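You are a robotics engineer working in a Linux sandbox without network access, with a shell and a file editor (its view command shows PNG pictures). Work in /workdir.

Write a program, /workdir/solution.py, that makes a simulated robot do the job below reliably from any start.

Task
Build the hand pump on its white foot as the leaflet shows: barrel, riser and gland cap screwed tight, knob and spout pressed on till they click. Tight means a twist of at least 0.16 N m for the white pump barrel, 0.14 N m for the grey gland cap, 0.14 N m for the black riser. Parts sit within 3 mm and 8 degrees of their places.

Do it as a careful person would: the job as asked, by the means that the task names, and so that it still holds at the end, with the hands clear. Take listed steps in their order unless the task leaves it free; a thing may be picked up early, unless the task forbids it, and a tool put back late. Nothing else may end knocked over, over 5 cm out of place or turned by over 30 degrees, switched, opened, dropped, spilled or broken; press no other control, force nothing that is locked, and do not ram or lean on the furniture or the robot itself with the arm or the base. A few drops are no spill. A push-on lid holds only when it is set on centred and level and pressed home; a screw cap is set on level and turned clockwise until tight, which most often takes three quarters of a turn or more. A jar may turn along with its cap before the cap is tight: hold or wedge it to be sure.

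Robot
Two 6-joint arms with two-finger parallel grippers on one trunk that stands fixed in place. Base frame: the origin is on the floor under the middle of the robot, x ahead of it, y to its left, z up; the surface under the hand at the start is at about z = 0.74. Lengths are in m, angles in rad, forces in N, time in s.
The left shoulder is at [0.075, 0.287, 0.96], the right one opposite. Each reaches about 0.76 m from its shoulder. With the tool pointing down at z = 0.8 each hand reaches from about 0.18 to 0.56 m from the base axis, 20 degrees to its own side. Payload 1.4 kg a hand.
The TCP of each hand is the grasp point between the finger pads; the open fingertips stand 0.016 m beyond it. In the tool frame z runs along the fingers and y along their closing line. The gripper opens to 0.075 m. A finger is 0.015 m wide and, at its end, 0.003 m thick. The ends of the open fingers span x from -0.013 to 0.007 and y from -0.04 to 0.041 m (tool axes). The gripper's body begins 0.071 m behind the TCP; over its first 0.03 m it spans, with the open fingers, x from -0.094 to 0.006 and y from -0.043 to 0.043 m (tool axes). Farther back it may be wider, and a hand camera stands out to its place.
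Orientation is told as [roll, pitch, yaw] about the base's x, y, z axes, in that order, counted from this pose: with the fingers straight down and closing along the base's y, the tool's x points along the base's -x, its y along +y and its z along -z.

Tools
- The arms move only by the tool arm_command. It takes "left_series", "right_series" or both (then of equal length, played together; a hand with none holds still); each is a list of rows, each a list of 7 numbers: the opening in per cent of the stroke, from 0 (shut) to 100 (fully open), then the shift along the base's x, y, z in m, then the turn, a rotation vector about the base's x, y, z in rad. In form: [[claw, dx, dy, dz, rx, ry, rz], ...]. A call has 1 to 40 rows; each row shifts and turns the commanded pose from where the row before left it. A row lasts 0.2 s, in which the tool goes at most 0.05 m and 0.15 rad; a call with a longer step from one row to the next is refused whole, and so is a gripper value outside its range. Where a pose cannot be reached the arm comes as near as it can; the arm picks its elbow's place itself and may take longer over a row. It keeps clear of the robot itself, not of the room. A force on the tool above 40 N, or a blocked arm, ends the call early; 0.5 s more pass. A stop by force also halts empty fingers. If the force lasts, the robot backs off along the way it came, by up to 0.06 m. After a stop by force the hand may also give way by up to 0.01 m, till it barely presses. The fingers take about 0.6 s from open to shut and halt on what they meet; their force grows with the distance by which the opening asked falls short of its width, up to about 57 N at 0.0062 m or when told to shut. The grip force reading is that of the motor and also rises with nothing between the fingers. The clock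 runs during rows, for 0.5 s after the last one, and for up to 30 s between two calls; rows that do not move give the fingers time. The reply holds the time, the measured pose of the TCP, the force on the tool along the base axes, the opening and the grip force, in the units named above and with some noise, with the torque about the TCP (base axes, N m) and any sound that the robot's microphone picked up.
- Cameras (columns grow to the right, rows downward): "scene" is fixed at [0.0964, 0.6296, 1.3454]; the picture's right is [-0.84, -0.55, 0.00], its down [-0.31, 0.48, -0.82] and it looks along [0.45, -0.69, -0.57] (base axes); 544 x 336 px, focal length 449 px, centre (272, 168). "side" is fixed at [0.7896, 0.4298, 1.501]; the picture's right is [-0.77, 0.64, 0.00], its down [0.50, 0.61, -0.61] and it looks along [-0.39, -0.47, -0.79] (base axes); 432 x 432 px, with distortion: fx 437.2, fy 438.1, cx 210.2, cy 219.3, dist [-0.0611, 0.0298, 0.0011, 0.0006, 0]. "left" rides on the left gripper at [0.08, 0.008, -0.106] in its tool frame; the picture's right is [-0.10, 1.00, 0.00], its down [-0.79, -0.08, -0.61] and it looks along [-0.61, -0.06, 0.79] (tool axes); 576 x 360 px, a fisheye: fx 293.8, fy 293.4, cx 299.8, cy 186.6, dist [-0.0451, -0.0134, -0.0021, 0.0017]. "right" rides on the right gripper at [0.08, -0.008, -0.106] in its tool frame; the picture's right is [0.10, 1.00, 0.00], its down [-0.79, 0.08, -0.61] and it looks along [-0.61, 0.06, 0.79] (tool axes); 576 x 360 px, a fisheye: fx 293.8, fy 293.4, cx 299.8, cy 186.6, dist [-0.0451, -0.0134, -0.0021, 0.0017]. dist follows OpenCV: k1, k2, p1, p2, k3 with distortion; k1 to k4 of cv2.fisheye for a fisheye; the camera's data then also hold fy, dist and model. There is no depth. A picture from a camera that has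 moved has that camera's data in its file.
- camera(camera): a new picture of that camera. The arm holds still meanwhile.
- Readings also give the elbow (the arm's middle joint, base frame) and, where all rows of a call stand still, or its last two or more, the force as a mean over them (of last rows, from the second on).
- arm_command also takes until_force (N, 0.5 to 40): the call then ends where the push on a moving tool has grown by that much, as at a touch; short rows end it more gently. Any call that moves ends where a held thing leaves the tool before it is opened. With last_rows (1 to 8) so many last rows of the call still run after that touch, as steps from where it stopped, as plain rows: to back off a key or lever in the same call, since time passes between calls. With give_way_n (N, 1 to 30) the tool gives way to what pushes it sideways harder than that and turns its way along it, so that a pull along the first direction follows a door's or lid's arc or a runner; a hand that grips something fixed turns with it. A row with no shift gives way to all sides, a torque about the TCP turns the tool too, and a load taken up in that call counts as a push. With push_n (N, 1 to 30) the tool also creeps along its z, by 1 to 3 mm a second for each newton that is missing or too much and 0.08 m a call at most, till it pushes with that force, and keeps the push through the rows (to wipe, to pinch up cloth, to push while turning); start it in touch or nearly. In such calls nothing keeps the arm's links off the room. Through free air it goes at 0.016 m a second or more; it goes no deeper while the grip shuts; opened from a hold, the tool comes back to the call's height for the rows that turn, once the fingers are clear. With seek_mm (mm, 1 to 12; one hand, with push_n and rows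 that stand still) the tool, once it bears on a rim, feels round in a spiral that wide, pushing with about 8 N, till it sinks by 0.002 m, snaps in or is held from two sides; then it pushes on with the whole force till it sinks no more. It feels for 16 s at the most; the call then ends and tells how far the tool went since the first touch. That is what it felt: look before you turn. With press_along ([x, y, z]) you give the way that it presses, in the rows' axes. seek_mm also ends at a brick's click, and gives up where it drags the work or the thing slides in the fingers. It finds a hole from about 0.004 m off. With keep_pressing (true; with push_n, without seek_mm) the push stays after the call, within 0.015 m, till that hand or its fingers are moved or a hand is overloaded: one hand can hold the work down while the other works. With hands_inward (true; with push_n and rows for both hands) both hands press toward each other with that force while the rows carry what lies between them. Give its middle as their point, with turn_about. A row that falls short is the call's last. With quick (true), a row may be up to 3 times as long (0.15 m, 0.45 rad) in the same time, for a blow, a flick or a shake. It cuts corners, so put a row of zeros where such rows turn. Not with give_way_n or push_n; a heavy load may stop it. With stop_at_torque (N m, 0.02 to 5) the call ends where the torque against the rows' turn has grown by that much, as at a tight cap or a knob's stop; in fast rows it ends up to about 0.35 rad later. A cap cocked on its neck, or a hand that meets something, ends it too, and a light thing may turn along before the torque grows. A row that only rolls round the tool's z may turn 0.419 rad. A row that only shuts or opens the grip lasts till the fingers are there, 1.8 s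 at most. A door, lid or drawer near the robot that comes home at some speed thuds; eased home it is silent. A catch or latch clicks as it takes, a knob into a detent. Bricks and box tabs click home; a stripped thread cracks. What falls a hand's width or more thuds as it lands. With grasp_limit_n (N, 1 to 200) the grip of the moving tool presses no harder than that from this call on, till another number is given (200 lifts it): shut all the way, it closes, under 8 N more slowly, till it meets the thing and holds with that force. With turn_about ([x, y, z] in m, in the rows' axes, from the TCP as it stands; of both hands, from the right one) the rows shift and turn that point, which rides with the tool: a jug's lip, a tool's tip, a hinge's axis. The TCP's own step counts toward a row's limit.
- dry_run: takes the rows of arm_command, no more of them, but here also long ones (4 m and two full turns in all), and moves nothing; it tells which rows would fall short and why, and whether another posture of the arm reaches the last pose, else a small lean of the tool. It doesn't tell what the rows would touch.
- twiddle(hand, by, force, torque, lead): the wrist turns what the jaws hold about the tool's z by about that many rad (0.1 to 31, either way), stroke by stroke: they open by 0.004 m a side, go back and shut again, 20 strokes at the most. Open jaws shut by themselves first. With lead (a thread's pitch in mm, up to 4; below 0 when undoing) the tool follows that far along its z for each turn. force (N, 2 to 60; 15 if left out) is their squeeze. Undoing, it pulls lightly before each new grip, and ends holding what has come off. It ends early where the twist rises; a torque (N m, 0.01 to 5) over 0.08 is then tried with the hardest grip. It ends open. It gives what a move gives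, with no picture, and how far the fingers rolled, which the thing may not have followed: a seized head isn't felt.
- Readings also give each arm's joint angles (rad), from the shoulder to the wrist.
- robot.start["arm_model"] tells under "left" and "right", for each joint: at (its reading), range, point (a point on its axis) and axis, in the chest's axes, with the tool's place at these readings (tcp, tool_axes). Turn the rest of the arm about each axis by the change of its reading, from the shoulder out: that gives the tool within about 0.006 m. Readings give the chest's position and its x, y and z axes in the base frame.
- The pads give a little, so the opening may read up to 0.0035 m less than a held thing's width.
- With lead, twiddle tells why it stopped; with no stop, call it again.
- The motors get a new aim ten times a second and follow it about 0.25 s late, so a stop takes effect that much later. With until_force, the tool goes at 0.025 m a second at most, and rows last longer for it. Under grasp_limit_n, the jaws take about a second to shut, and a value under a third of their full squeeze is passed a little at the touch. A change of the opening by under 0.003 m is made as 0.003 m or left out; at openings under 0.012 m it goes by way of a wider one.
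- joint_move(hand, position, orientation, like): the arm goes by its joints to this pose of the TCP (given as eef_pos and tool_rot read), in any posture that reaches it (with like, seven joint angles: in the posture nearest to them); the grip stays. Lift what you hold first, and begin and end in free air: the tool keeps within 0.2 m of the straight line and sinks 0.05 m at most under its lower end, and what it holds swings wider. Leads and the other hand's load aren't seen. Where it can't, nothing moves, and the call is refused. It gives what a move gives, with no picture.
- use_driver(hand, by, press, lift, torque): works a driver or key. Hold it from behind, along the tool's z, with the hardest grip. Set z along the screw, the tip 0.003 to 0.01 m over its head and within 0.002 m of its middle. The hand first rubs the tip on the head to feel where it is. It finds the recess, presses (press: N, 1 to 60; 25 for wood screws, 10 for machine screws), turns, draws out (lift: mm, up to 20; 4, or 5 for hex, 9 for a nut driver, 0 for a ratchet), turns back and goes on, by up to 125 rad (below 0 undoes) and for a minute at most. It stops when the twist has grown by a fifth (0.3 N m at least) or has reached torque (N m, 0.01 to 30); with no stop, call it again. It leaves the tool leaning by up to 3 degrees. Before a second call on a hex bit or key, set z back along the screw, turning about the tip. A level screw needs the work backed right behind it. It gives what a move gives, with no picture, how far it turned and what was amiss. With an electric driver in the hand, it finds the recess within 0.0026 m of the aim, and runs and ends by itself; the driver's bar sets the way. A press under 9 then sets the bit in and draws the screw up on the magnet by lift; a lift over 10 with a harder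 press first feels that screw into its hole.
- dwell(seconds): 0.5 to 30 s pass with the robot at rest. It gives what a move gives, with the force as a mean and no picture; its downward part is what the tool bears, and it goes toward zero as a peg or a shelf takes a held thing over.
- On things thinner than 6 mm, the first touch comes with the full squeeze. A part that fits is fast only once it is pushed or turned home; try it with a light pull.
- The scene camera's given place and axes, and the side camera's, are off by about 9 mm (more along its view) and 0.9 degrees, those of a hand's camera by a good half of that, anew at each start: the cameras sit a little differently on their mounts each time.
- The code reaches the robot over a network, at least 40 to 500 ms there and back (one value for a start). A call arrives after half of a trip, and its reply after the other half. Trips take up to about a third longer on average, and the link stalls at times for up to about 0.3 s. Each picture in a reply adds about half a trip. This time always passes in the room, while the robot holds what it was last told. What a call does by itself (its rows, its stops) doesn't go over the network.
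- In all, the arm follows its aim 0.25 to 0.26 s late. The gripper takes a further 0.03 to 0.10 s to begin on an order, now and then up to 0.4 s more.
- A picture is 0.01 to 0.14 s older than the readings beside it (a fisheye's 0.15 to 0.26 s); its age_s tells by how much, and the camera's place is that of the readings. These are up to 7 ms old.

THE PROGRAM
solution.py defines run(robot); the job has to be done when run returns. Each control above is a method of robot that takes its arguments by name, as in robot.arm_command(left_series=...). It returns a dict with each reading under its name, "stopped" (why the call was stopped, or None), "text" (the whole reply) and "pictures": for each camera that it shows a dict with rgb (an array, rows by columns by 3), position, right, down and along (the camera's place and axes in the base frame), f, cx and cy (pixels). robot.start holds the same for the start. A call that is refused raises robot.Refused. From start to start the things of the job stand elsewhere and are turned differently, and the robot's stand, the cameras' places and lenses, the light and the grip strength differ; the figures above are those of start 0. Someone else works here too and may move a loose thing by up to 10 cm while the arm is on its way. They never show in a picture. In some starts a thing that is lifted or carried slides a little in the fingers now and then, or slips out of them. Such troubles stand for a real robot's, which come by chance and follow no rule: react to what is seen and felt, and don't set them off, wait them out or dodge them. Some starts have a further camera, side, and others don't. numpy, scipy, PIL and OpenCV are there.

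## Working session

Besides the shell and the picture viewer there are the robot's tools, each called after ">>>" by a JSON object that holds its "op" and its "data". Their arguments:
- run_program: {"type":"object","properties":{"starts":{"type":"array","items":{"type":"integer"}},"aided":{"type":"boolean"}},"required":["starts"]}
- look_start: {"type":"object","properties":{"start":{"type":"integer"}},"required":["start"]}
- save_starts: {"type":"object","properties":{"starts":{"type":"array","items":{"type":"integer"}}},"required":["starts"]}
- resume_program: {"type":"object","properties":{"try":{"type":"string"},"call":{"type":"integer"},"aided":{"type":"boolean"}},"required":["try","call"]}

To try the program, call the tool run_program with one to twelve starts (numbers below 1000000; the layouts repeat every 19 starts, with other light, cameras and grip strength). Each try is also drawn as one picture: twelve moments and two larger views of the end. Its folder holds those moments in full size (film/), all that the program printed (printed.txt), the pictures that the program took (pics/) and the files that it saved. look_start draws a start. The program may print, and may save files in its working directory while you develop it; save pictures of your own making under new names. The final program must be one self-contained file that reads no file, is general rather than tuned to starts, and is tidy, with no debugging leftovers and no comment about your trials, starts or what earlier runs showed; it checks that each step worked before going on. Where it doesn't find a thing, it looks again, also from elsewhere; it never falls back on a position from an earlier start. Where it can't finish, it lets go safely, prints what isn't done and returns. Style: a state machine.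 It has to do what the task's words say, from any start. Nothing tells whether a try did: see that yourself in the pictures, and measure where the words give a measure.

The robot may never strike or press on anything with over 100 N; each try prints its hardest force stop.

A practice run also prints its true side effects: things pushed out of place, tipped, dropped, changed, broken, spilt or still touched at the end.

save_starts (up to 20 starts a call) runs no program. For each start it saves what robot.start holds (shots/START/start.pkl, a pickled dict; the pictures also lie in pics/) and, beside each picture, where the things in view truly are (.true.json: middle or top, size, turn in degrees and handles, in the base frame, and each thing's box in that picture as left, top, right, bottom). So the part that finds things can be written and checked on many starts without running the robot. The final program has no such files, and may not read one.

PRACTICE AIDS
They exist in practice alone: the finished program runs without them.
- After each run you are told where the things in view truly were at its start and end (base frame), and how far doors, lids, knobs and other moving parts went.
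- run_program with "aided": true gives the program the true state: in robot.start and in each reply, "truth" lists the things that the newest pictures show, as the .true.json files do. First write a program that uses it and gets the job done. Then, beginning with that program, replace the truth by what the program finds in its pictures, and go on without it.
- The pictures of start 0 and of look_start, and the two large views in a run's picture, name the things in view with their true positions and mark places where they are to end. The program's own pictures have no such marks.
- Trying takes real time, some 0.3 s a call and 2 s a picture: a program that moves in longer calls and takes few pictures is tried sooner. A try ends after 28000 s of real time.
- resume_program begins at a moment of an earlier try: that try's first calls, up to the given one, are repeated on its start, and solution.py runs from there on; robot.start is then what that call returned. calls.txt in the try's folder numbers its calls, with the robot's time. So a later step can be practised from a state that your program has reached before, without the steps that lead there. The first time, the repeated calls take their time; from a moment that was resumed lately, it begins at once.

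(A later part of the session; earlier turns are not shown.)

```bash
cd /workdir; cat src/10_geometry.py src/20_shapes.py src/25_models.py src/27_parts.py
```

```text
"""Builds the hand pump on its foot.

The hand cameras measure everything by fitting the outlines of known shapes. The fixed foot
serves as the reference against which both arms are calibrated while they work. A state machine
takes each part through: find, plan, pick, (lay down and take anew), set in, fasten, check.
Units are m, rad, N and s. Poses are 4 x 4 matrices, often whole stacks of them.
"""
from copy import copy
from dataclasses import dataclass, field
from itertools import product

import cv2
import numpy as np
from scipy import ndimage
from scipy.spatial import ConvexHull
from scipy.spatial.transform import Rotation

MM = 0.001
DEG = np.pi / 180
UP = np.array([0.0, 0.0, 1.0])
TABLE_Z = 0.74
HANDS = ("left", "right")
SIDE = {"left": 1, "right": -1}
OTHER = {"left": "right", "right": "left"}
TOOL_DOWN = np.diag([-1.0, 1.0, -1.0])


class Trouble(Exception):
    """A step didn't work out."""


# ---------------------------------------------------------------------------- geometry

def norm(v):
    return np.sqrt(np.sum(np.square(v), axis=-1))


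def unit(v):
    return v / (norm(v)[..., None] + 1e-12)


def rot(vector):
    vector = np.array(vector, float)
    return Rotation.from_rotvec(vector.reshape(-1, 3)).as_matrix().reshape(vector.shape + (3,))


def rotvec(matrix):
    return Rotation.from_matrix(np.array(matrix).reshape(-1, 3, 3)).as_rotvec().reshape(matrix.shape[:-1])


def rot_about(axis, angle):
    i, j = (axis + 1) % 3, (axis + 2) % 3
    matrix = np.zeros(np.shape(angle) + (3, 3))
    matrix[..., axis, axis] = 1
    matrix[..., i, i] = matrix[..., j, j] = np.cos(angle)
    matrix[..., j, i] = np.sin(angle)
    matrix[..., i, j] = -matrix[..., j, i]
    return matrix


def rot_x(angle):
    return rot_about(0, angle)


def rot_y(angle):
    return rot_about(1, angle)


def rot_z(angle):
    return rot_about(2, angle)


def rot_between(a, b):
    """The shortest turn that takes direction a to direction b."""
    return rot(unit(np.cross(a, b)) * angle_between(a, b))


def angle_between(a, b):
    return np.arctan2(norm(np.cross(a, b)), np.sum(a * b, axis=-1))


def wrap(angle):
    return (angle + np.pi) % (2 * np.pi) - np.pi


def frame(turn=np.eye(3), place=(0, 0, 0)):
    pose = np.zeros(np.broadcast_shapes(np.shape(turn)[:-2], np.shape(place)[:-1]) + (4, 4))
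    pose[..., :3, :3], pose[..., :3, 3], pose[..., 3, 3] = turn, place, 1
    return pose


def inverse(pose):
    back = np.swapaxes(pose[..., :3, :3], -1, -2)
    return frame(back, -(back @ pose[..., :3, 3:])[..., 0])


def apply(pose, points):
    """Points moved by a pose; a stack of poses gives a stack of point sets."""
    if pose.ndim == 2:
        return points @ pose[:3, :3].T + pose[:3, 3]
    return points @ np.swapaxes(pose[..., :3, :3], -1, -2) + pose[..., None, :3, 3]


def shifted(pose, offset):
    return frame(pose[..., :3, :3], pose[..., :3, 3] + offset)


def twist(step):
    return frame(rot(step[..., 3:]), step[..., :3])


def nudged(pose, step):
    """The pose shifted by step[:3] and turned about its own origin by step[3:]."""
    return frame(rot(step[..., 3:]) @ pose[..., :3, :3], pose[..., :3, 3] + step[..., :3])


def difference(a, b):
    """The step that nudges pose b to pose a."""
    turn = rotvec(a[..., :3, :3] @ np.swapaxes(b[..., :3, :3], -1, -2))
    return np.concatenate([a[..., :3, 3] - b[..., :3, 3], turn], axis=-1)


def turned_about(pose, centre, turn):
    return frame(turn, centre - turn @ centre) @ pose


def tilted_tool(place, heading, tilt):
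    """A tool pose whose fingers lean from straight down toward the heading."""
    return frame(rot_z(heading) @ rot_y(-np.asarray(tilt)) @ TOOL_DOWN, place)


def circle(count, start=0.0, end=2 * np.pi):
    angles = start + (end - start) * (np.arange(count) + 0.5) / count
    return np.stack([np.cos(angles), np.sin(angles), 0 * angles], axis=1)


def line(a, b, count):
    share = (np.arange(count)[:, None] + 0.5) / count
    return np.asarray(a, float) * (1 - share) + np.asarray(b, float) * share
# ---------------------------------------------------------------------------- shapes
# A shape gives the signed distance of points to its surface, the edges that an eye at some place
# could see on it, as points with tangents, and lumps: sets of points whose convex hulls cover it.
# All are in the shape's own frame.

def join_edges(pieces):
    return np.vstack([p for p, _ in pieces]), np.vstack([t for _, t in pieces])


def ring_edge(centre, radius, spacing, start=0.0, end=2 * np.pi):
    out = circle(max(6, int((end - start) * radius / spacing)), start, end)
    return centre + radius * out, np.cross(UP, out)


def line_edge(a, b, spacing):
    count = max(1, int(norm(np.subtract(b, a)) / spacing))
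    return line(a, b, count), np.tile(unit(np.subtract(b, a)), (count, 1))


class Lathe:
    """A solid of revolution about z. Its profile, (radius, height) in mm, runs outward along the
    bottom, up the outside and back in; creases are the corners that show as lines."""
    CELL, BORDER = 0.2 * MM, 40 * MM

    def __init__(self, profile, creases=()):
        self.profile, self.creases = np.array(profile, float) * MM, creases
        self.radius, self.height = self.profile.max(axis=0)
        self.middle = UP * self.height / 2
        self.bound = np.hypot(self.radius, self.height / 2)
        self.sides = np.roll(self.profile, -1, axis=0) - self.profile
        self.normals = unit(self.sides[:, ::-1] * [1, -1])
        self.lumps = [np.vstack([circle(14) * r + UP * z for r, z in (corner, corner + side)])
                      for corner, side, normal in zip(self.profile, self.sides, self.normals) if normal[0] > 0.2]
        self.field = None

    def distance(self, points):
        if self.field is None:
            size = (np.array([self.radius, self.height + self.BORDER]) + self.BORDER) / self.CELL
            solid = np.zeros(size.astype(int)[::-1], np.uint8)
            corners = (self.profile + [0, self.BORDER]) / self.CELL
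            cv2.fillPoly(solid, [np.rint(corners * 16).astype(np.int32)], 1, shift=4)
            self.field = self.CELL * (ndimage.distance_transform_edt(1 - solid)
                                      - np.maximum(ndimage.distance_transform_edt(solid) - 1, 0))
        col = np.hypot(points[..., 0], points[..., 1]) / self.CELL + 0.5
        row = (points[..., 2] + self.BORDER) / self.CELL + 0.5
        return self.field[np.clip(row, 0, self.field.shape[0] - 1).astype(int),
                          np.minimum(col, self.field.shape[1] - 1).astype(int)]

    def edges(self, eye, spacing):
        pieces = []
        away, bearing = np.hypot(eye[0], eye[1]) + 1e-9, np.arctan2(eye[1], eye[0])
        for i, (r, z) in enumerate(self.profile):
            if r > 0:
                points, tangents = ring_edge(UP * z, r, spacing)
                sight = np.stack([points[:, :2] @ eye[:2] / r - r, eye[2] - points[:, 2]], axis=1)
                before, after = (sight @ self.normals[[i - 1, i]].T > 0).T
                shown = before | after if i in self.creases else before ^ after
                pieces.append((points[shown], tangents[shown]))
            outward, upward = self.normals[i]
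            if outward > 0.2 and norm(self.sides[i]) > 0.8 * spacing:
                cosine = (r - upward / outward * (eye[2] - z)) / away
                if abs(cosine) < 1:
                    r2, z2 = self.profile[i] + self.sides[i]
                    for angle in bearing + np.array([1, -1]) * np.arccos(cosine):
                        out = np.array([np.cos(angle), np.sin(angle), 0])
                        pieces.append(line_edge(out * r + UP * z, out * r2 + UP * z2, spacing))
        return join_edges(pieces)

    def resting_turns(self):
        """How it can lie on a table: on either end, or on a side of its convex outline that has
        the centre of its mass above it."""
        cells = np.mgrid[0:self.radius:0.5 * MM, 0:1, 0:self.height:0.5 * MM].reshape(3, -1).T
        centre = np.array([0, np.average(cells[:, 2], weights=cells[:, 0] * (self.distance(cells) <= 0))])
        outline = np.vstack([self.profile, self.profile * [-1, 1]])
        hull = ConvexHull(outline)
        tilts = [np.arctan2(outward, -upward) for (outward, upward, _), (a, b) in zip(hull.equations, outline[hull.simplices])
                 if outward > 0.1 and min((centre - a) @ unit(b - a), (centre - b) @ unit(a - b)) > MM]
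        return [rot_y(tilt) for tilt in [0.0, *sorted(tilts), np.pi]]

    def skin(self, spacing):
        """Points spread over the surface, and their normals."""
        pieces = []
        for corner, side, normal in zip(self.profile, self.sides, self.normals):
            for r, z in line(corner, corner + side, max(1, round(norm(side) / spacing))):
                if r > 0:
                    out = circle(max(5, int(2 * np.pi * r / spacing)))
                    pieces.append((out * r + UP * z, out * normal[0] + UP * normal[1]))
        return join_edges(pieces)


class Spout:
    """A turned stem along z with a bent tube on top, whose hook points along x."""

    def __init__(self, stem, tube, bend, sweep, tail):
        self.stem, self.tube = stem, tube * MM
        angles = np.linspace(0, sweep * DEG, 25)
        self.tangents = np.stack([np.sin(angles), 0 * angles, np.cos(angles)], axis=1)
        self.path = UP * stem.height + bend * MM * np.stack(
            [1 - np.cos(angles), 0 * angles, np.sin(angles)], axis=1)
        end = self.path[-1] + self.tangents[-1] * tail * MM
        self.path = np.vstack([self.path, line(self.path[-1], end, 3), end])
        self.tangents = np.vstack([self.tangents, np.tile(self.tangents[-1], (4, 1))])
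        self.radius, self.height = stem.radius, self.path[:, 2].max() + self.tube
        self.middle = np.array([0.4 * bend * MM, 0, 0.55 * self.height])
        self.bound = max(norm(self.middle), norm(self.path - self.middle).max()) + self.tube
        self.lumps = stem.lumps + [np.vstack([self.path[i] + self.tube * self.tube_ring(i, 10) for i in (k, k + 4)])
                                   for k in range(0, len(self.path) - 4, 4)]

    def distance(self, points):
        nearest = self.stem.distance(points)
        for centre in self.path[:-3:2]:
            nearest = np.minimum(nearest, norm(points - centre) - self.tube)
        return nearest

    def resting_turns(self):
        return [rot_x(side * 93 * DEG) @ rot_z(-side * 1.5 * DEG) for side in (1, -1)]

    def tube_ring(self, index, count):
        across = np.cross(self.tangents[index], [0, 1, 0])
        return circle(count)[:, :2] @ np.array([across, [0, 1, 0]])

    def edges(self, eye, spacing):
        points, tangents = self.stem.edges(eye, spacing)
        below = points[:, 2] < self.stem.height - 1e-6
        every = max(1, round(spacing / norm(self.path[1] - self.path[0])))
        path, along = self.path[:-1:every], self.tangents[:-1:every]
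        across = self.tube * unit(np.cross(along, path - eye))
        out = self.tube_ring(-1, max(6, int(2 * np.pi * self.tube / spacing)))
        return join_edges([(points[below], tangents[below]), (path + across, along),
                           (path - across, along),
                           (self.path[-1] + self.tube * out, np.cross(self.tangents[-1], out))])

    def skin(self, spacing):
        every = max(1, round(spacing / norm(self.path[1] - self.path[0])))
        pieces = [self.stem.skin(spacing)]
        for index in range(len(self.path) - 1, 0, -every):
            out = self.tube_ring(index, max(5, int(2 * np.pi * self.tube / spacing)))
            pieces.append((self.path[index] + self.tube * out, out))
        return join_edges(pieces)


class Convex:
    """The convex hull of some corners, given in mm."""

    def __init__(self, corners):
        self.corners = np.array(corners, float) * MM
        self.hull = ConvexHull(self.corners)
        self.middle = self.corners.mean(axis=0)
        self.bound = norm(self.corners - self.middle).max()
        self.lumps = [np.vstack([self.corners] + [line(a, b, 2) for a in self.corners for b in self.corners])]

    def distance(self, points):
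        return (points @ self.hull.equations[:, :3].T + self.hull.equations[:, 3]).max(axis=-1)

    def surface(self, spacing):
        """Points spread over the surface, corners first."""
        faces = self.corners[self.hull.simplices]
        ribs = np.vstack([line(face[i - 1], face[i], 24) for face in faces for i in range(3)])
        inner = np.vstack([line(face[0], end, 12) for face in faces for end in line(face[1], face[2], 12)])
        points = list(self.corners)
        for point in np.vstack([ribs, inner]):
            if norm(np.array(points) - point).min() > spacing:
                points.append(point)
        return np.array(points)


def box(xs, ys, zs):
    return Convex([(x, y, z) for x in xs for y in ys for z in zs])


@dataclass
class Body:
    """A shape at a pose."""
    shape: object
    pose: np.ndarray

    def distance(self, points):
        return self.shape.distance(apply(inverse(self.pose), points))

    def hides(self, points, eye, slack):
        """For which points the line of sight passes the surface nearer than the slack."""
        sight, length = unit(eye - points), norm(eye - points)
        to_middle = apply(self.pose, self.shape.middle) - points
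        along = np.sum(to_middle * sight, axis=1)
        half = np.sqrt(np.maximum((self.shape.bound + 2 * MM) ** 2 - norm(to_middle) ** 2 + along ** 2, 0))
        first, last = np.maximum(along - half, 0), np.minimum(along + half, length - 25 * MM)
        hidden = last > first
        if hidden.any():
            steps = first[hidden, None] + (last - first)[hidden, None] * np.linspace(0.1, 1, 36) ** 2
            samples = points[hidden, None] + steps[..., None] * sight[hidden, None]
            hidden[hidden] = self.distance(samples).min(axis=1) < slack
        return hidden
class Foot:
    """The foot on its board. The origin is under the board's middle, x runs toward the hose and
    y toward the big boss."""
    middle, bound = np.array([0, 0, 20 * MM]), 118 * MM

    def __init__(self, board=(54.9, 100, 18, 6), plate=(30.7, 48, -48, 29.1), screws=(42.9, 88.1, 20, -8.1, 3.6),
                 big=(39.9, 13, 17, 43.4), small=(-45.2, 3.9, 10.7, 43.6)):
        self.board, self.plate, self.screws = (np.array(x) * MM for x in (board, plate, screws))
        self.bosses = [Body(Lathe([(bore, plate[3]), (outer, plate[3]), (outer, top), (bore, top)], (2, 3)),
                            frame(place=(0, y * MM, 0))) for y, bore, outer, top in (big, small)]
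        slab = box((-board[0], board[0]), (-board[1], board[1]), (0, board[2]))
        oval = np.vstack([circle(16) * plate[0] + [0, y, z] for y in plate[1:3] for z in (board[2], plate[3])])
        self.lumps = [*slab.lumps, oval * MM] + [apply(boss.pose, boss.shape.lumps[0]) for boss in self.bosses]

    def distance(self, points):
        x, y, z = np.moveaxis(points, -1, 0)
        half_x, half_y, board_top, _ = self.board
        radius, front, back, plate_top = self.plate
        board = np.maximum(np.maximum(abs(x) - half_x, abs(y) - half_y), z - board_top)
        plate = np.maximum(np.hypot(x, y - np.clip(y, back, front)) - radius, z - plate_top)
        return np.min([board, plate] + [boss.distance(points) for boss in self.bosses], axis=0)

    def edges(self, eye, spacing):
        half_x, half_y, board_top, corner = self.board
        radius, front, back, plate_top = self.plate
        wide = 1.8 * spacing
        pieces = []
        for s in (1, -1):
            for z in (0, board_top):
                pieces += [line_edge((s * half_x, corner - half_y, z), (s * half_x, half_y - corner, z), wide),
                           line_edge((corner - half_x, s * half_y, z), (half_x - corner, s * half_y, z), wide)]
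            for z in (board_top, plate_top):
                pieces += [line_edge((s * radius, back, z), (s * radius, front, z), wide),
                           ring_edge((0, front if s > 0 else back, z), radius, wide,
                                     np.pi * (s < 0), np.pi * (1 + (s < 0)))]
            x, y, plate_x, plate_y, head = self.screws
            for centre in ((s * x, y, board_top), (s * x, -y, board_top), (s * plate_x, plate_y, plate_top)):
                pieces.append(ring_edge(centre, head, spacing))
        for boss in self.bosses:
            points, tangents = boss.shape.edges(eye - boss.pose[:3, 3], spacing)
            upper = points[:, 2] > plate_top + MM
            pieces.append((apply(boss.pose, points[upper]), tangents[upper]))
        return join_edges(pieces)


# One finger in mm, in the tool's frame, with y counted from the finger's inner face.
TIP_BACK, TIP_FRONT, TIP_OUTER = (-6.6, -0.3, 16.4), (6.3, -0.2, 16.2), (7.2, 1.8, 15.5)
KNEE, HEEL, ROOT = (7.8, 6.4, -12.4), (-64.6, 2.6, -49.7), (8.1, 20.5, -47.0)
FINGER = (Convex([TIP_BACK, TIP_FRONT, TIP_OUTER, KNEE, (-6.6, 1.8, 15.5), (7.5, 0.8, -12.4),
                  (-32, 0.8, -12.4), (-32, 5, -12.4)]),
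          Convex([KNEE, HEEL, ROOT, (7.5, 0.8, -12.4), (-32, 0.8, -12.4), (-32, 5, -12.4), (8, 3, -47),
                  (-64.6, 18, -49.7)]),
          Convex([(x, y, z) for x, z in ((-58, -40), (-96, -51), (-96, -66), (8, -66), (8, -47)) for y in (3, 23)]))
PALM = box((-96, 8), (-44, 44), (-90, -62))
MOTOR = box((-78, -10), (-34, 34), (-200, -90))
CAMERA_CASE = Convex([(x, y, z) for x, z in ((91, -97), (69, -114), (107, -119), (86, -135)) for y in (-22, 22)])
CAMERA_BAR = box((-10, 75), (-16, 16), (-128, -116))
GRIPPER_BODY = (PALM, MOTOR, CAMERA_CASE, CAMERA_BAR)


def finger_poses(width):
    return [frame(np.diag([1, s, 1]), (0, s * width / 2, 0)) for s in (1, -1)]


def gripper_skin():
    """Points on the shut gripper, the way each moves as it opens, and how much each stands for."""
    pieces = []
    for side in (1, -1):
        for piece, spacing, girth in zip(FINGER, (6.5 * MM, 17 * MM, 27 * MM), (0, 3 * MM, 6 * MM)):
            pieces += [(*point * [1, side, 1], side / 2, girth) for point in piece.surface(spacing)]
    for piece in GRIPPER_BODY:
        pieces += [(*point, 0, 8 * MM) for point in piece.surface(30 * MM)]
    pieces = np.array(pieces)
    return pieces[:, :3], pieces[:, 3:4] * [0, 1, 0], pieces[:, 4]


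def gripper_points(tools, widths):
    return apply(tools, SKIN + SKIN_OPENS * np.asarray(widths)[..., None, None])


def gripper_bodies(tool, width):
    return ([Body(piece, tool @ pose) for pose in finger_poses(width) for piece in FINGER]
            + [Body(piece, tool) for piece in GRIPPER_BODY])


class FingerOutline:
    """The edges of both open fingers that their own camera sees."""
    middle, bound = np.zeros(3), 0.0

    def __init__(self, width):
        pieces = []
        for a, b, first, last in ((TIP_BACK, HEEL, 0.04, 0.6), (TIP_OUTER, KNEE, 0.08, 0.9), (KNEE, ROOT, 0.08, 0.9),
                                  (TIP_FRONT, TIP_BACK, 0.25, 0.85), (TIP_FRONT, TIP_OUTER, 0, 1)):
            a, b = np.array(a) * MM, np.array(b) * MM
            points, tangents = line_edge(a + first * (b - a), a + last * (b - a), 2.2 * MM)
            pieces += [(apply(pose, points), tangents @ pose[:3, :3]) for pose in finger_poses(width)]
        self.points, self.tangents = join_edges(pieces)

    def distance(self, points):
        return np.ones(points.shape[:-1])

    def edges(self, eye, spacing):
        return self.points, self.tangents


FOOT = Foot()
SKIN, SKIN_OPENS, SKIN_GIRTH = gripper_skin()
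LINK_GIRTH = 42 * MM
# ---------------------------------------------------------------------------- the parts

@dataclass(eq=False)
class Part:
    """A part of the pump. Its frame has the origin under its middle and z up, as it is built in.

    colours  the colour classes that it shows
    bands    where the fingers may take it: (lowest, highest, radius) in mm
    seat     where its origin ends, in mm in the foot's frame
    entry    how far above the seat it is clear of what it goes on or in, in mm
    rims     the heights above the seat at which it may catch on the way down, in mm
    perch    how far above the seat it comes to rest before it is fastened, in mm
    joint    "loose", "screw" or "click"
    """
    name: str
    shape: object
    colours: tuple
    bands: tuple
    seat: tuple
    entry: float
    rims: tuple
    perch: float = 0.0
    joint: str = "loose"
    rests: list = field(init=False)

    def __post_init__(self):
        self.bands, self.seat, self.entry, self.rims, self.perch = (
            np.array(x) * MM for x in (self.bands, self.seat, self.entry, self.rims, self.perch))
        self.skin, self.skin_normals = self.shape.skin(2.5 * MM)
        self.round = isinstance(self.shape, Lathe)
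        self.rests = []
        for turn in self.shape.resting_turns():
            middle, lowest = turn @ self.shape.middle, (self.shape.skin(MM)[0] @ turn[2]).min()
            self.rests.append(frame(turn, (-middle[0], -middle[1], TABLE_Z - lowest)))


def valve(radius, bevel):
    return Lathe([(0, 0), (1.8, 0), (3.15, 1.35), (3.15, 13), (radius, 13), (radius, 22.9 - bevel),
                  (radius - bevel, 22.9), (0, 22.9)], (4,))


BIG_BOSS, SMALL_BOSS = 39.9, -45.2
STRAINER = Part("green strainer",
                Lathe([(3.85, 0), (11.4, 0), (12.7, 1.3), (12.7, 14), (14.9, 14), (14.9, 21.8), (3.85, 21.8)], (4, 5, 6)),
                ("green",), [(14, 22, 15)], (0, BIG_BOSS, 30), 14, [13.4])
INLET_VALVE = Part("red inlet valve", valve(12.4, 1.75), ("red",), [(13, 21.5, 12.5)], (0, BIG_BOSS, 38.5), 13, [13.3])
OUTLET_VALVE = Part("yellow outlet valve", valve(8, 2.2), ("yellow",), [(13, 21, 8)], (0, SMALL_BOSS, 30.6), 13, [13])
BARREL = Part("white barrel",
              Lathe([(19.3, 0), (24.4, 0), (25.1, 0.7), (25.1, 15.2), (22, 18.9), (22, 72), (21.4, 73), (21.4, 84),
                     (20.8, 84.7), (17.7, 84.7), (17.7, 20), (19.3, 15)], (0, 9)),
              ("white",), [(22, 72, 22)], (0, BIG_BOSS, 30.5), 31, [12.9], 7.6, "screw")
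RISER = Part("black riser",
             Lathe([(13, 0), (15.9, 0), (16.9, 1), (16.9, 27.2), (13, 34.5), (13, 51.3), (12.2, 52.1), (7, 52.1),
                    (7, 30), (13, 26)], (7,)),
             ("black",), [(2, 27, 17), (35, 51, 13)], (0, SMALL_BOSS, 30.5), 24, [13], 7.6, "screw")
PLUNGER = Part("plunger",
               Lathe([(0, 0), (16.3, 0), (17, 0.7), (17, 13.2), (16.3, 13.9), (4.85, 13.9), (4.85, 83.7), (4.3, 84.2),
                      (0, 84.2)], (5,)),
               ("black", "metal"), [(18, 83, 5)], (0, BIG_BOSS, 62), 53, [53])
CAP = Part("grey gland cap",
           Lathe([(22, 0), (27, 0), (27, 16.1), (25, 18.1), (5.8, 18.1), (5.8, 13), (22, 13)], (0, 4)),
           ("grey",), [(1, 16, 27)], (0, BIG_BOSS, 102), 32, [31, 13], 7.6, "screw")
KNOB = Part("blue knob",
            Lathe([(5, 0), (9.7, 0), (9.7, 9), (17.3, 11.8), (17.85, 12.7), (17.85, 21), (14.6, 25.6), (0, 25.6),
                   (0, 14), (5, 14)], (0,)),
            ("blue",), [(12.5, 21, 18)], (0, BIG_BOSS, 134), 13, [13], 6, "click")
SPOUT = Part("spout",
             Spout(Lathe([(0, 0), (5, 0), (5.7, 0.7), (5.7, 16), (9.3, 16), (9.3, 27), (5.8, 27), (5.8, 65.5),
                          (0, 65.5)], (4, 5)), 5.8, 23.5, 175, 4.3),
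             ("metal",), [(28, 65, 6)], (0, SMALL_BOSS, 66), 16, [16], 6, "click")
PARTS = (STRAINER, INLET_VALVE, OUTLET_VALVE, BARREL, RISER, PLUNGER, CAP, KNOB, SPOUT)
HOSTS = {**{part: [None] for part in PARTS}, PLUNGER: [BARREL], CAP: [PLUNGER, BARREL], KNOB: [PLUNGER], SPOUT: [RISER]}
```

```bash
cd /workdir; cat src/30_vision.py src/40_arm.py src/45_motion.py
```

```text
# ---------------------------------------------------------------------------- pictures

def sample(image, pixels, method=cv2.INTER_LINEAR):
    return cv2.remap(image, pixels[..., 0].astype(np.float32), pixels[..., 1].astype(np.float32),
                     method, borderMode=cv2.BORDER_REPLICATE)


class View:
    """A picture with its lens, the pose of its camera, and its colour gradients. Blockers are
    bodies that were in the way only at that moment."""

    def __init__(self, picture):
        self.rgb = np.asarray(picture["rgb"], np.uint8)
        self.focal = np.array([picture["f"], picture.get("fy", picture["f"])])
        self.centre = np.array([picture["cx"], picture["cy"]])
        self.fisheye = picture.get("model") == "fisheye"
        self.lens = list(picture.get("dist", [0] * 5))
        u, _, v = np.linalg.svd(np.array([picture[k] for k in ("right", "down", "along")]).T)
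        self.pose = frame(u @ v, picture["position"])
        image = self.rgb.astype(np.float32)
        image *= 110 / max(np.percentile(image[:150].mean(axis=2), 60), 30)
        grey = image.mean(axis=2, keepdims=True)
        image = cv2.GaussianBlur(grey + 1.5 * (image - grey), (0, 0), 0.6)
        self.slope_x = cv2.Sobel(image, -1, 1, 0, scale=1 / 8)
        self.slope_y = cv2.Sobel(image, -1, 0, 1, scale=1 / 8)
        rows, cols = np.indices(image.shape[:2])
        self.usable = np.pad(np.ones(np.subtract(rows.shape, 6), bool), 3)
        if self.fisheye:
            self.usable &= np.hypot(cols - self.centre[0], rows - self.centre[1]) < 0.97 * self.focal[0]
        self.doubt = np.diag(np.repeat([MM, 0.25 * DEG], 3) ** 2)
        self.blockers, self.classes, self.sighted = [], {}, False
        self.strokes = None

    @property
    def eye(self):
        return self.pose[:3, 3]

    def doubt_at(self, point):
        """The covariance that the doubt about the camera's pose gives to a thing at this point."""
        lever = np.eye(6)
        lever[:3, 3:] = np.cross(point - self.eye, np.eye(3))
        return lever @ self.doubt @ lever.T

    def project(self, points):
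        local = (points - self.eye) @ self.pose[:3, :3]
        off_axis = np.hypot(local[..., 0], local[..., 1]) + 1e-12
        k = self.lens
        if self.fisheye:
            angle = np.minimum(np.arctan2(off_axis, local[..., 2]), 1.4)
            a2 = angle * angle
            radius = angle * (1 + a2 * (k[0] + a2 * (k[1] + a2 * (k[2] + a2 * k[3]))))
        else:
            radius = np.minimum(off_axis / np.maximum(local[..., 2], 1e-6), 1.2)
            radius = radius * (1 + radius ** 2 * (k[0] + radius ** 2 * k[1]))
        return local[..., :2] * (radius / off_axis)[..., None] * self.focal + self.centre

    def index(self, pixels):
        """The row and column at which to look up these pixels."""
        height, width = self.usable.shape
        return (np.clip(pixels[..., 1] + 0.5, 0, height - 1).astype(int),
                np.clip(pixels[..., 0] + 0.5, 0, width - 1).astype(int))

    def shows(self, points, blockers=()):
        """Which points lie in the picture with none of the blockers in front."""
        shown = self.usable[self.index(self.project(points))]
        for body in [*blockers, *self.blockers]:
            if shown.any():
                shown[shown] = ~body.hides(points[shown], self.eye, 0.5 * MM)
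        return shown

    def silhouette(self, bodies, grow):
        """The pixels that the bodies cover, and those up to so many pixels away."""
        mask = np.zeros(self.usable.shape, np.uint8)
        for body in bodies:
            for lump in body.shape.lumps:
                placed = apply(body.pose, lump)
                placed = placed[unit(placed - self.eye) @ self.pose[:3, 2] > 0.2]
                if len(placed):
                    cv2.fillConvexPoly(mask, cv2.convexHull(np.rint(self.project(placed)).astype(np.int32)), 1)
        return cv2.dilate(mask, np.ones((2 * grow + 1,) * 2, np.uint8)) > 0

    def outline(self, body, blockers=(), pixels_apart=3.0):
        """The edges of a body that show in this picture, in the body's frame."""
        eye = apply(inverse(body.pose), self.eye)
        points, tangents = body.shape.edges(eye, pixels_apart * norm(eye - body.shape.middle) / self.focal[0])
        placed = apply(body.pose, points)
        shown = self.shows(placed, blockers)
        shown[shown] = ~body.hides(placed[shown], self.eye, -0.3 * MM)
        return points[shown], tangents[shown]

    def normals(self, points, tangents):
        pixels = self.project(points)
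        along = unit(1e4 * (self.project(points + 1e-4 * tangents) - pixels))
        return pixels, along[..., ::-1] * [1, -1]

    def find_edges(self, pixels, normals, reach):
        """Along each normal: the offsets at which the picture has an edge, and how clear each is."""
        offsets = np.arange(-reach - 0.5, reach + 0.6, 0.5)
        grid = pixels[:, None] + offsets[:, None] * normals[:, None]
        gx, gy = (sample(slope, grid, cv2.INTER_CUBIC) for slope in (self.slope_x, self.slope_y))
        nx, ny = normals[:, None, None, 0], normals[:, None, None, 1]
        across, along = norm(gx * nx + gy * ny), norm(gx * ny - gy * nx)
        a, b, c = across[:, :-2], across[:, 1:-1], across[:, 2:]
        peak = (b > a) & (b >= c)
        offsets = offsets[1:-1] + 0.25 * peak * (a - c) / np.minimum(a - 2 * b + c, -1e-6)
        clear = (peak * np.maximum(b - 1.5 * along[:, 1:-1], 0)) ** 2
        return offsets, clear / (clear + 36) * (0.3 + 0.7 * b / (across.max(axis=1, keepdims=True) + 1e-6))

    def edge_strength(self, pixels, normals):
        """A quick, blurred measure of whether the picture has such edges, for wide searches."""
        if self.strokes is None:
            layers = []
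            for nx, ny, _ in circle(8, 0, np.pi):
                clear = np.maximum(norm(self.slope_x * nx + self.slope_y * ny)
                                   - 1.5 * norm(self.slope_x * ny - self.slope_y * nx), 0)
                layers.append(cv2.GaussianBlur((clear / (clear + 8)).astype(np.float32), (0, 0), 1.3))
            self.strokes = np.array(layers, np.float16) * self.usable
        layer = np.floor(np.arctan2(normals[..., 1], normals[..., 0]) / np.pi * 8).astype(int) % 8
        return self.strokes[(layer, *self.index(pixels))].astype(np.float32)


@dataclass
class Fit:
    """A fitted pose. Support is the share of the outline that the pictures bear out, count the
    length of that outline in samples, and information the weight that they give to each nudge."""
    pose: np.ndarray
    support: float = 0.0
    count: int = 0
    information: np.ndarray = None


def spread(shift, turn, axes=np.eye(3)):
    """The information matrix of a pose that may be off by so much along and about the axes."""
    matrix = np.zeros((6, 6))
    matrix[:3, :3] = axes / np.square(shift) @ axes.T
    matrix[3:, 3:] = axes / np.square(turn) @ axes.T
    return matrix


def fit_pose(shape, views, pose, prior, reaches=(5, 3, 2, 2), blockers=(), expected=None, pivot=None):
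    """Moves a shape till its outline lies on the edges in the views.

    The prior tells how firmly it is held to the expected pose, for turns about the pivot; the
    reaches tell how many pixels to search in each round."""
    expected = pose if expected is None else expected
    lever = frame(place=shape.middle if pivot is None else apply(inverse(expected), pivot))
    result = Fit(pose)
    for reach in reaches:
        found = []
        for view in views:
            points, tangents = view.outline(Body(shape, pose), blockers)
            if len(points):
                pixels, normals = view.normals(apply(pose, points), tangents @ pose[:3, :3].T)
                found.append((view, points, pixels, normals, *view.find_edges(pixels, normals, reach)))
        if sum(len(item[1]) for item in found) < 8:
            return Fit(pose)
        for _ in range(3):
            rows, misses, weights = [], [], []
            for view, points, pixels, normals, offsets, clarity in found:
                placed = apply(pose, points)
                seen = view.project(placed + 1e-5 * np.eye(4, 3)[:, None])
                slope = 1e5 * np.sum((seen[:3] - seen[3]) * normals, axis=2).T
                miss = offsets - np.sum((seen[3] - pixels) * normals, axis=1)[:, None]
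                belief = clarity * np.exp(-0.5 * (2.5 * miss / reach) ** 2)
                total = belief.sum(axis=1)
                rows.append(np.hstack([slope, np.cross(placed - (pose @ lever)[:3, 3], slope)]))
                misses.append(np.sum(belief * miss, axis=1) / (total + 1e-9))
                weights.append(total / (total + 0.15))
            rows, misses, weights = (np.concatenate(x) for x in (rows, misses, weights))
            weighted = rows.T * weights / (reach / 2) ** 2
            step = np.linalg.solve(weighted @ rows + prior,
                                   weighted @ misses - prior @ difference(pose @ lever, expected @ lever))
            pose = nudged(pose @ lever, step) @ inverse(lever)
        result = Fit(pose, weights.mean(), len(weights), weighted @ rows)
    return result


def outline_scores(shape, views, pose, others, blockers=()):
    """How well the outline at the pose would match the views if moved to each of the other poses."""
    total, count = np.zeros(len(others)), 0
    for view in views:
        points, tangents = view.outline(Body(shape, pose), blockers, pixels_apart=4.0)
        if len(points):
            _, normals = view.normals(apply(pose, points), tangents @ pose[:3, :3].T)
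            total += view.edge_strength(view.project(apply(others, points)), normals).sum(axis=1)
            count += len(points)
    return total / max(count, 1)
# ---------------------------------------------------------------------------- the arms' build

JOINT_LOW = np.array([-2.583, -1.536, 0.035, -1.536, 0.035, -2.059])
JOINT_HIGH = np.array([3.019, 2.059, 3.054, 1.536, 3.107, 2.059])
UPPER_ARM, FOREARM, WRIST_LINK = 0.264, np.hypot(0.245, 0.06), 0.074
FOREARM_CRANK = np.arctan2(0.06, 0.245)
WRIST_TO_TCP = np.array([0.044, 0.0, 0.1663])
WRIST_TO_TOOL = rot_y(np.pi / 2)
STIFFNESS = np.array([80, 80, 80, 10, 10, 10])


def arm_base(hand):
    return np.array([0.06, 0.3 * SIDE[hand], 0.96])


def arm_chain(hand, q):
    """For joint angles q: the tool's pose, and a point and the axis of each joint."""
    side = SIDE[hand]
    swing = rot_z(-side * q[..., 0])
    out, across = swing[..., 0], swing[..., 1]
    pitches = q[..., 1], q[..., 1] + q[..., 2] - FOREARM_CRANK, q[..., 1] + q[..., 2] + q[..., 3]
    points = [arm_base(hand) + 0 * out, arm_base(hand) + 0.02 * out]
    for length, pitch in zip((UPPER_ARM, FOREARM, WRIST_LINK), pitches):
        points.append(points[-1] + length * (np.sin(pitch)[..., None] * out + np.cos(pitch)[..., None] * UP))
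    wrist = swing @ rot_y(pitches[2] - np.pi / 2) @ rot_z(side * (q[..., 4] - np.pi / 2))
    turn = wrist @ rot_x(-side * q[..., 5]) @ WRIST_TO_TOOL
    axes = [0 * out - side * UP, across, across, across, side * wrist[..., 2], -side * wrist[..., 0]]
    return (frame(turn, points[-1] + turn @ WRIST_TO_TCP),
            np.stack(points + points[-1:], axis=-2), np.stack(axes, axis=-2))


def solve_joints(hand, tool):
    """The joint angles for tool poses, and how far they stay from the joints' limits and from a
    stretched elbow; that margin is below zero where a pose is out of reach."""
    side = SIDE[hand]
    wrist = tool[..., :3, 3] - tool[..., :3, :3] @ WRIST_TO_TCP - arm_base(hand)
    swing = np.arctan2(wrist[..., 1], wrist[..., 0])
    turn = rot_z(-swing) @ tool[..., :3, :3] @ WRIST_TO_TOOL.T
    yaw = np.arcsin(np.clip(turn[..., 1, 0], -1, 1))
    pitch = np.pi + wrap(np.arctan2(-turn[..., 2, 0], turn[..., 0, 0]) - np.pi / 2)
    roll = np.arctan2(-turn[..., 1, 2], turn[..., 1, 1])
    out = np.hypot(wrist[..., 0], wrist[..., 1]) - 0.02 - WRIST_LINK * np.sin(pitch)
    high = wrist[..., 2] - WRIST_LINK * np.cos(pitch)
    cosine = (out ** 2 + high ** 2 - UPPER_ARM ** 2 - FOREARM ** 2) / (2 * UPPER_ARM * FOREARM)
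    bend = np.arccos(np.clip(cosine, -1, 1))
    lean = np.arctan2(out, high) - np.arctan2(FOREARM * np.sin(bend), UPPER_ARM + FOREARM * np.cos(bend))
    q = np.stack([-side * swing, lean, bend + FOREARM_CRANK, pitch - lean - bend - FOREARM_CRANK,
                  np.pi / 2 + side * yaw, -side * roll], axis=-1)
    margin = np.minimum(q - JOINT_LOW, JOINT_HIGH - q).min(axis=-1)
    return q, np.minimum(margin, 1.5 * (0.985 - cosine))


def jacobian(hand, q):
    tool, points, axes = arm_chain(hand, q)
    return np.hstack([np.cross(axes, tool[:3, 3] - points), axes]).T


def gravity_torques(hand, q):
    tool, points, axes = arm_chain(hand, q)
    masses = ((1.5, (points[..., 1, :] + points[..., 2, :]) / 2, 2),
              (1.0, (points[..., 2, :] + points[..., 3, :]) / 2, 3),
              (0.45, points[..., 3, :], 3), (0.4, points[..., 4, :], 4),
              (0.7, tool[..., :3, :] @ [-0.044, 0, -0.1, 1], 6))
    torques = np.zeros(np.shape(q))
    for mass, centre, bearers in masses:
        moments = np.cross(centre[..., None, :] - points, -9.81 * mass * UP)
        torques[..., :bearers] += np.sum(moments * axes, axis=-1)[..., :bearers]
    return torques
class ArmModel:
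    """Where the tool truly is for given readings, learned from sights of the foot.

    Its values come in sixes: the pose of the arm's base, the joints' zeros, their give under
    gravity, their backlash, and the seat of the gripper."""
    USUAL = np.concatenate([np.zeros(6), [0, -0.015, 0, 0.03, 0, 0], [0, 0.0015, 0.0015, 0.012, 0.012, 0],
                            [0.001, 0, -0.001, -0.001, 0, 0], np.zeros(6)])
    SPREAD = np.concatenate([[0.03, 0.03, 0.004, 0.003, 0.003, 0.08], [0.005, 0.03, 0.03, 0.04, 0.04, 0.06],
                             [1e-5, 0.001, 0.001, 0.008, 0.008, 1e-5], np.full(6, 0.0025),
                             np.full(3, 0.0015), np.full(3, 0.008)])
    SCATTER = np.diag(np.repeat([0.6 * MM, 0.2 * DEG], 3) ** 2)

    def __init__(self, hand):
        self.hand = hand
        self.values, self.doubt = self.USUAL.copy(), np.diag(self.SPREAD ** 2)
        self.mount = frame()
        self.sights = []

    def terms(self, q, trailing, values):
        offsets = (values[..., 6:12] + values[..., 12:18] * gravity_torques(self.hand, q)
                   + values[..., 18:24] * trailing)
        return twist(values[..., :6]), offsets, twist(values[..., 24:])

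    def tool(self, q, trailing=0.0, values=None):
        base, offsets, seat = self.terms(q, trailing, self.values if values is None else values)
        return base @ arm_chain(self.hand, q + offsets)[0] @ seat

    def joints(self, tool, trailing=0.0):
        """The readings at which the tool is truly at these poses, and their margins."""
        base, _, seat = self.terms(np.zeros(6), 0.0, self.values)
        q, margin = solve_joints(self.hand, inverse(base) @ tool @ inverse(seat))
        if q.size < 3000:
            q = q - self.terms(q - self.values[6:12], trailing, self.values)[1]
        else:
            q = q - self.values[6:12] - self.values[12:18] * [0, 6.5, 5.2, 0.4, 0, 0]
        bend = q[..., 2] - FOREARM_CRANK
        limits = np.minimum(q - JOINT_LOW, JOINT_HIGH - q).min(axis=-1)
        return q, np.minimum(np.minimum(limits, 1.5 * (0.985 - np.cos(np.maximum(bend, 0)))), margin + 0.04)

    def camera(self, q, trailing):
        """The camera's poses, and how they change with each value."""
        poses = self.tool(q, trailing, self.values + 1e-5 * np.eye(31, 30, -1)[:, None]) @ self.mount
        return poses[0], 1e5 * difference(poses[1:], poses[0]).transpose(1, 2, 0)

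    def expect(self, q, trailing):
        """The camera's pose at these readings and its covariance."""
        poses, slopes = self.camera(q[None], trailing[None])
        return poses[0], slopes[0] @ self.doubt @ slopes[0].T + self.SCATTER

    def learn(self, q, trailing, camera, covariance):
        self.sights.append((q, trailing, camera, np.linalg.inv(covariance + self.SCATTER)))
        q, trailing, seen, weights = (np.array(x) for x in zip(*self.sights))
        for first_round in (True, False, False):
            poses, slopes = self.camera(q, trailing)
            miss = difference(seen, poses)
            trust = 1 / (1 + np.einsum("ni,nij,nj->n", miss, weights, miss) / 20)
            if first_round:
                trust[-1] = 1
            weighted = slopes.transpose(0, 2, 1) @ weights * trust[:, None, None]
            self.doubt = np.linalg.inv((weighted @ slopes).sum(axis=0) + np.diag(self.SPREAD ** -2))
            self.values += self.doubt @ (np.einsum("nij,nj->i", weighted, miss)
                                         - (self.values - self.USUAL) / self.SPREAD ** 2)


class Lag:
    """Friction makes each joint trail its aim, the more so under load. This Kalman filter learns by
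    how much. Its values: each joint's friction, how that grows under gravity, the offset of the
    commanded pose, the weight and the two moments that make the hand sag, and the weight it holds."""
    USUAL = np.array([7.5, 8, 10.5, 13.5, 12, 13, 0, 1.7, 1.3, 6, 4, 0, 0, 0, 0, 0, 0, 0, 300, 0, 0, 0]) / 1000
    SPREAD = np.array([2, 2, 2, 2, 2, 2, 0, 0.4, 0.3, 2, 1, 0, 1, 1, 1, 3, 3, 3, 400, 30, 30, 0]) / 1000
    SCATTER = np.diag(np.array([0.0013, 0.003, 0.004, 0.004, 0.0025, 0.0025]) ** 2)
    DRIFT = np.diag(np.concatenate([np.zeros(12), np.repeat([0.1 * MM, 0.0004], 3), np.zeros(4)]) ** 2)

    def __init__(self, hand):
        self.hand, self.values, self.doubt = hand, self.USUAL.copy(), np.diag(self.SPREAD ** 2)

    def terms(self, q, ways):
        slopes, axes = jacobian(self.hand, q), arm_chain(self.hand, q)[0][:3, :3]
        offsets = np.linalg.solve(slopes.T @ slopes + 1e-4 * np.eye(6), slopes.T)
        weights = np.array([[*UP, 0, 0, 0], [0, 0, 0, *np.cross(axes[:, 0], UP)], [0, 0, 0, *np.cross(axes[:, 2], UP)],
                            [*UP, 0, 0, 0]])
        return np.hstack([np.diag(ways), np.diag(ways * abs(gravity_torques(self.hand, q))),
                          offsets[:, :3], offsets[:, 3:] @ axes, (weights @ slopes / STIFFNESS).T])

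    def load(self, weight):
        """Sets the weight in the hand, as far as it is known."""
        self.doubt[-1] = self.doubt[:, -1] = 0
        self.values[-1], self.doubt[-1, -1] = weight, weight ** 2

    def lose_track(self):
        """A stop has set the commanded pose anew."""
        self.values[12:18] = 0
        self.doubt = self.doubt + 2000 * self.DRIFT

    def lead(self, q, ways):
        """How far the aim has to be ahead for the joints to move in these ways at q."""
        return self.terms(q, ways) @ self.values

    def learn(self, q, ways, lead):
        self.doubt = self.doubt + self.DRIFT
        terms = self.terms(q, ways)
        miss, expected = lead - terms @ self.values, terms @ self.doubt @ terms.T + self.SCATTER
        surprise = max(1.0, miss @ np.linalg.solve(expected, miss) / 15)
        gain = self.doubt @ terms.T @ np.linalg.inv(expected + (surprise ** 2 - 1) * self.SCATTER)
        self.values = self.values + gain @ miss
        self.doubt = self.doubt - gain @ terms @ self.doubt


class Arm:
    """One arm with its gripper and camera. Its joints are springs, so it presses by aiming past."""
    STROKE = 0.075
    RUN_UP = np.array([0.005, 0.008, 0.008, 0.008, 0.008, 0.008])
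    GRAIN = np.repeat([0.1 * MM, 0.01 * DEG], 3)  # the robot rounds its rows to this

    def __init__(self, robot, hand):
        self.robot, self.hand, self.model, self.lag = robot, hand, ArmModel(hand), Lag(hand)
        self.ways = np.ones(6)
        self.opening = self.STROKE
        self.read(robot.start)
        self.aim, self.command = self.q, self.reading

    def read(self, reply):
        self.reply = reply
        roll, pitch, yaw = reply[f"{self.hand}_tool_rot"]
        self.reading = frame(rot_z(yaw) @ rot_y(pitch) @ rot_x(roll) @ TOOL_DOWN, reply[f"{self.hand}_eef_pos"])
        self.q = solve_joints(self.hand, self.reading)[0]
        self.width = reply[f"{self.hand}_gripper_width"]

    @property
    def trailing(self):
        return np.tanh((self.q - self.aim) / 0.003)

    @property
    def tool(self):
        return self.model.tool(self.q, self.trailing)

    def bodies(self):
        return gripper_bodies(self.tool, self.width)

    def links(self, q):
        """Points along the wrist and the forearm."""
        points = arm_chain(self.hand, q)[1]
        shares = np.array([[0, 0, 1], [0, 1, 0], [0.25, 0.75, 0], [0.5, 0.5, 0], [0.75, 0.25, 0], [1, 0, 0]])
        return apply(twist(self.model.values[:6]), shares @ points[..., 2:5, :])

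    def send(self, aims=(), opening=None, hold=2, **options):
        """Plays one row to each of the aims, or more where they lie far apart, then rows that
        stand still. Returns whether all of them ran."""
        if opening is not None:
            self.opening = min(opening, self.STROKE)
        path = [self.aim]
        for aim in aims:
            count = int(abs(aim - path[-1]).max() / 0.14) + 1
            while True:
                piece = np.linspace(path[-1], aim, count + 1)
                poses = arm_chain(self.hand, piece)[0]
                steps = difference(poses[1:], poses[:-1])
                if norm(steps[:, :3]).max() < 0.04 and norm(steps[:, 3:]).max() < 0.13:
                    break
                count += 1
            path += list(piece[1:])
        rows = []
        for pose in arm_chain(self.hand, np.array(path[1:] + path[-1:] * hold))[0]:
            step = np.rint(difference(pose, self.command) / self.GRAIN) * self.GRAIN
            self.command = nudged(self.command, step)
            rows.append([100 * self.opening / self.STROKE, *step.tolist()])
        for first in range(0, len(rows), 40):
            self.read(self.robot.arm_command(**{f"{self.hand}_series": rows[first:first + 40]}, **options))
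            if self.reply["stopped"] or "out of reach" in self.reply["text"]:
                self.aim, self.command = self.q, self.reading
                self.lag.lose_track()
                return False
        self.aim = path[-1]
        return True

    def follow(self, path, wrench=None, free=True, **options):
        """Takes the joints along a path, aiming ahead by their lag and by what it takes to bear on
        the work with a wrench: a force and a torque about the TCP. A joint turns round only for a
        move that counts. Moves through free air teach the lag."""
        aims, furthest = [], self.q
        for q in path:
            self.ways = np.where((q - furthest) * self.ways < -0.002, -self.ways, self.ways)
            furthest = np.where((q - furthest) * self.ways > 0, q, furthest)
            push = 0 if wrench is None else wrench @ jacobian(self.hand, q) / STIFFNESS
            aims.append(np.clip(q + push + self.lag.lead(q, self.ways), JOINT_LOW + 0.004, JOINT_HIGH - 0.004))
        done = self.send(aims, **options)
        if done and free and wrench is None:
            self.lag.learn(self.q, self.ways, self.aim - self.q)
        return done

    def run(self, path, **options):
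        """A quick move through these joint angles, eased at its end."""
        last = path[-1] - (path[-2] if len(path) > 1 else self.q)
        ease = min(1.0, 0.1 / (abs(last).max() + 1e-9))
        return self.follow([*path[:-1], *(path[-1] - last * ease * share for share in (0.8, 0.35, 0.1, 0))], **options)

    def glide(self, tools, **options):
        """A slow move with a row to each of the true tool poses."""
        path, margins = self.model.joints(np.array(tools), -self.ways)
        if margins.min() < min(0.025, self.model.joints(self.tool)[1] - 0.01):
            raise Trouble("the arm doesn't reach there")
        return self.follow(path, **options)

    def straight(self, tool, start=None, step=4 * MM, **options):
        """A slow, straight move. Returns by how much the TCP misses its end."""
        start = self.tool if start is None else start
        way = difference(tool, start)
        count = int(max(norm(way[:3]), 0.1 * norm(way[3:])) / step) + 1
        self.glide(nudged(start, way * np.linspace(0, 1, count + 1)[1:, None]), **options)
        return norm(self.tool[:3, 3] - tool[:3, 3])

    def settle(self, tool, onward, point=(0, 0, 0), tolerance=0.8 * MM, tries=4):
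        """Brings a point of the tool to its place with a short run-up of all joints, again and again
        while friction leaves it off to a side. Returns the pose that it took to get there."""
        point, goal = np.array(point), tool
        for attempt in range(tries):
            end, back = self.model.joints(np.array([goal, shifted(goal, -10 * MM * onward)]), -self.ways)[0]
            way = np.copysign(np.maximum(abs(end - back), self.RUN_UP), end - back)
            self.follow([end - share * way for share in (0.6, 1, 1, 0.66, 0.33, 0)])
            miss = apply(self.tool, point) - apply(tool, point)
            near = norm(miss - onward * (miss @ onward)) < tolerance * (1 + 0.2 * attempt) and abs(miss @ onward) < 2 * MM
            if near or attempt == tries - 1:
                return goal
            goal = shifted(goal, -0.5 * miss)

    def push(self, tools, point, force, **options):
        """Goes through these poses while it bears down on a point with a force."""
        down = -force * UP
        wrench = np.concatenate([down, np.cross(point - tools[-1][:3, 3], down)])
        return self.glide(tools, wrench=wrench, **options)

    def twist_about(self, point):
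        """The torque that the work puts on the hand about the vertical through a point."""
        force, torque = (np.array(self.reply[f"{self.hand}_{name}"]) for name in ("force", "torque"))
        return (torque + np.cross(self.tool[:3, 3] - point, force))[2]

    def grip(self, force):
        self.send(opening=0.0, grasp_limit_n=force)

    def open(self, width):
        self.send(opening=width)

    def picture(self):
        return View(self.robot.camera(camera=self.hand)["pictures"][self.hand])

    def find_mount(self):
        """Learns how the camera sits, from the outline of the open fingers in a few pictures."""
        views = [self.picture() for _ in range(2)]
        given = inverse(self.reading) @ views[0].pose
        for view in views:
            view.pose = given
        fits = [fit_pose(FingerOutline(self.width), views, frame(place=given[:3, 2] * depth), spread(5 * MM, 0.3 * DEG),
                         (20, 14, 8, 5, 3, 2, 2), expected=frame(), pivot=given[:3, 3]) for depth in (-8 * MM, 0, 8 * MM)]
        best = max(fits, key=lambda fit: fit.support)
        self.model.mount = inverse(best.pose) @ given
        return best.support

    def correction(self, view):
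        """What takes the places in a view, just taken, to those that the arm has to go to."""
        return self.tool @ self.model.mount @ inverse(view.pose)

    def view(self):
        """A picture placed by the arm's model, with the gripper masked out."""
        view = self.picture()
        view.pose, view.doubt = self.model.expect(self.q, self.trailing)
        view.usable &= ~view.silhouette(self.bodies()[:2 * len(FINGER)], 2)
        view.usable[298:, 88:512] = False
        return view
```

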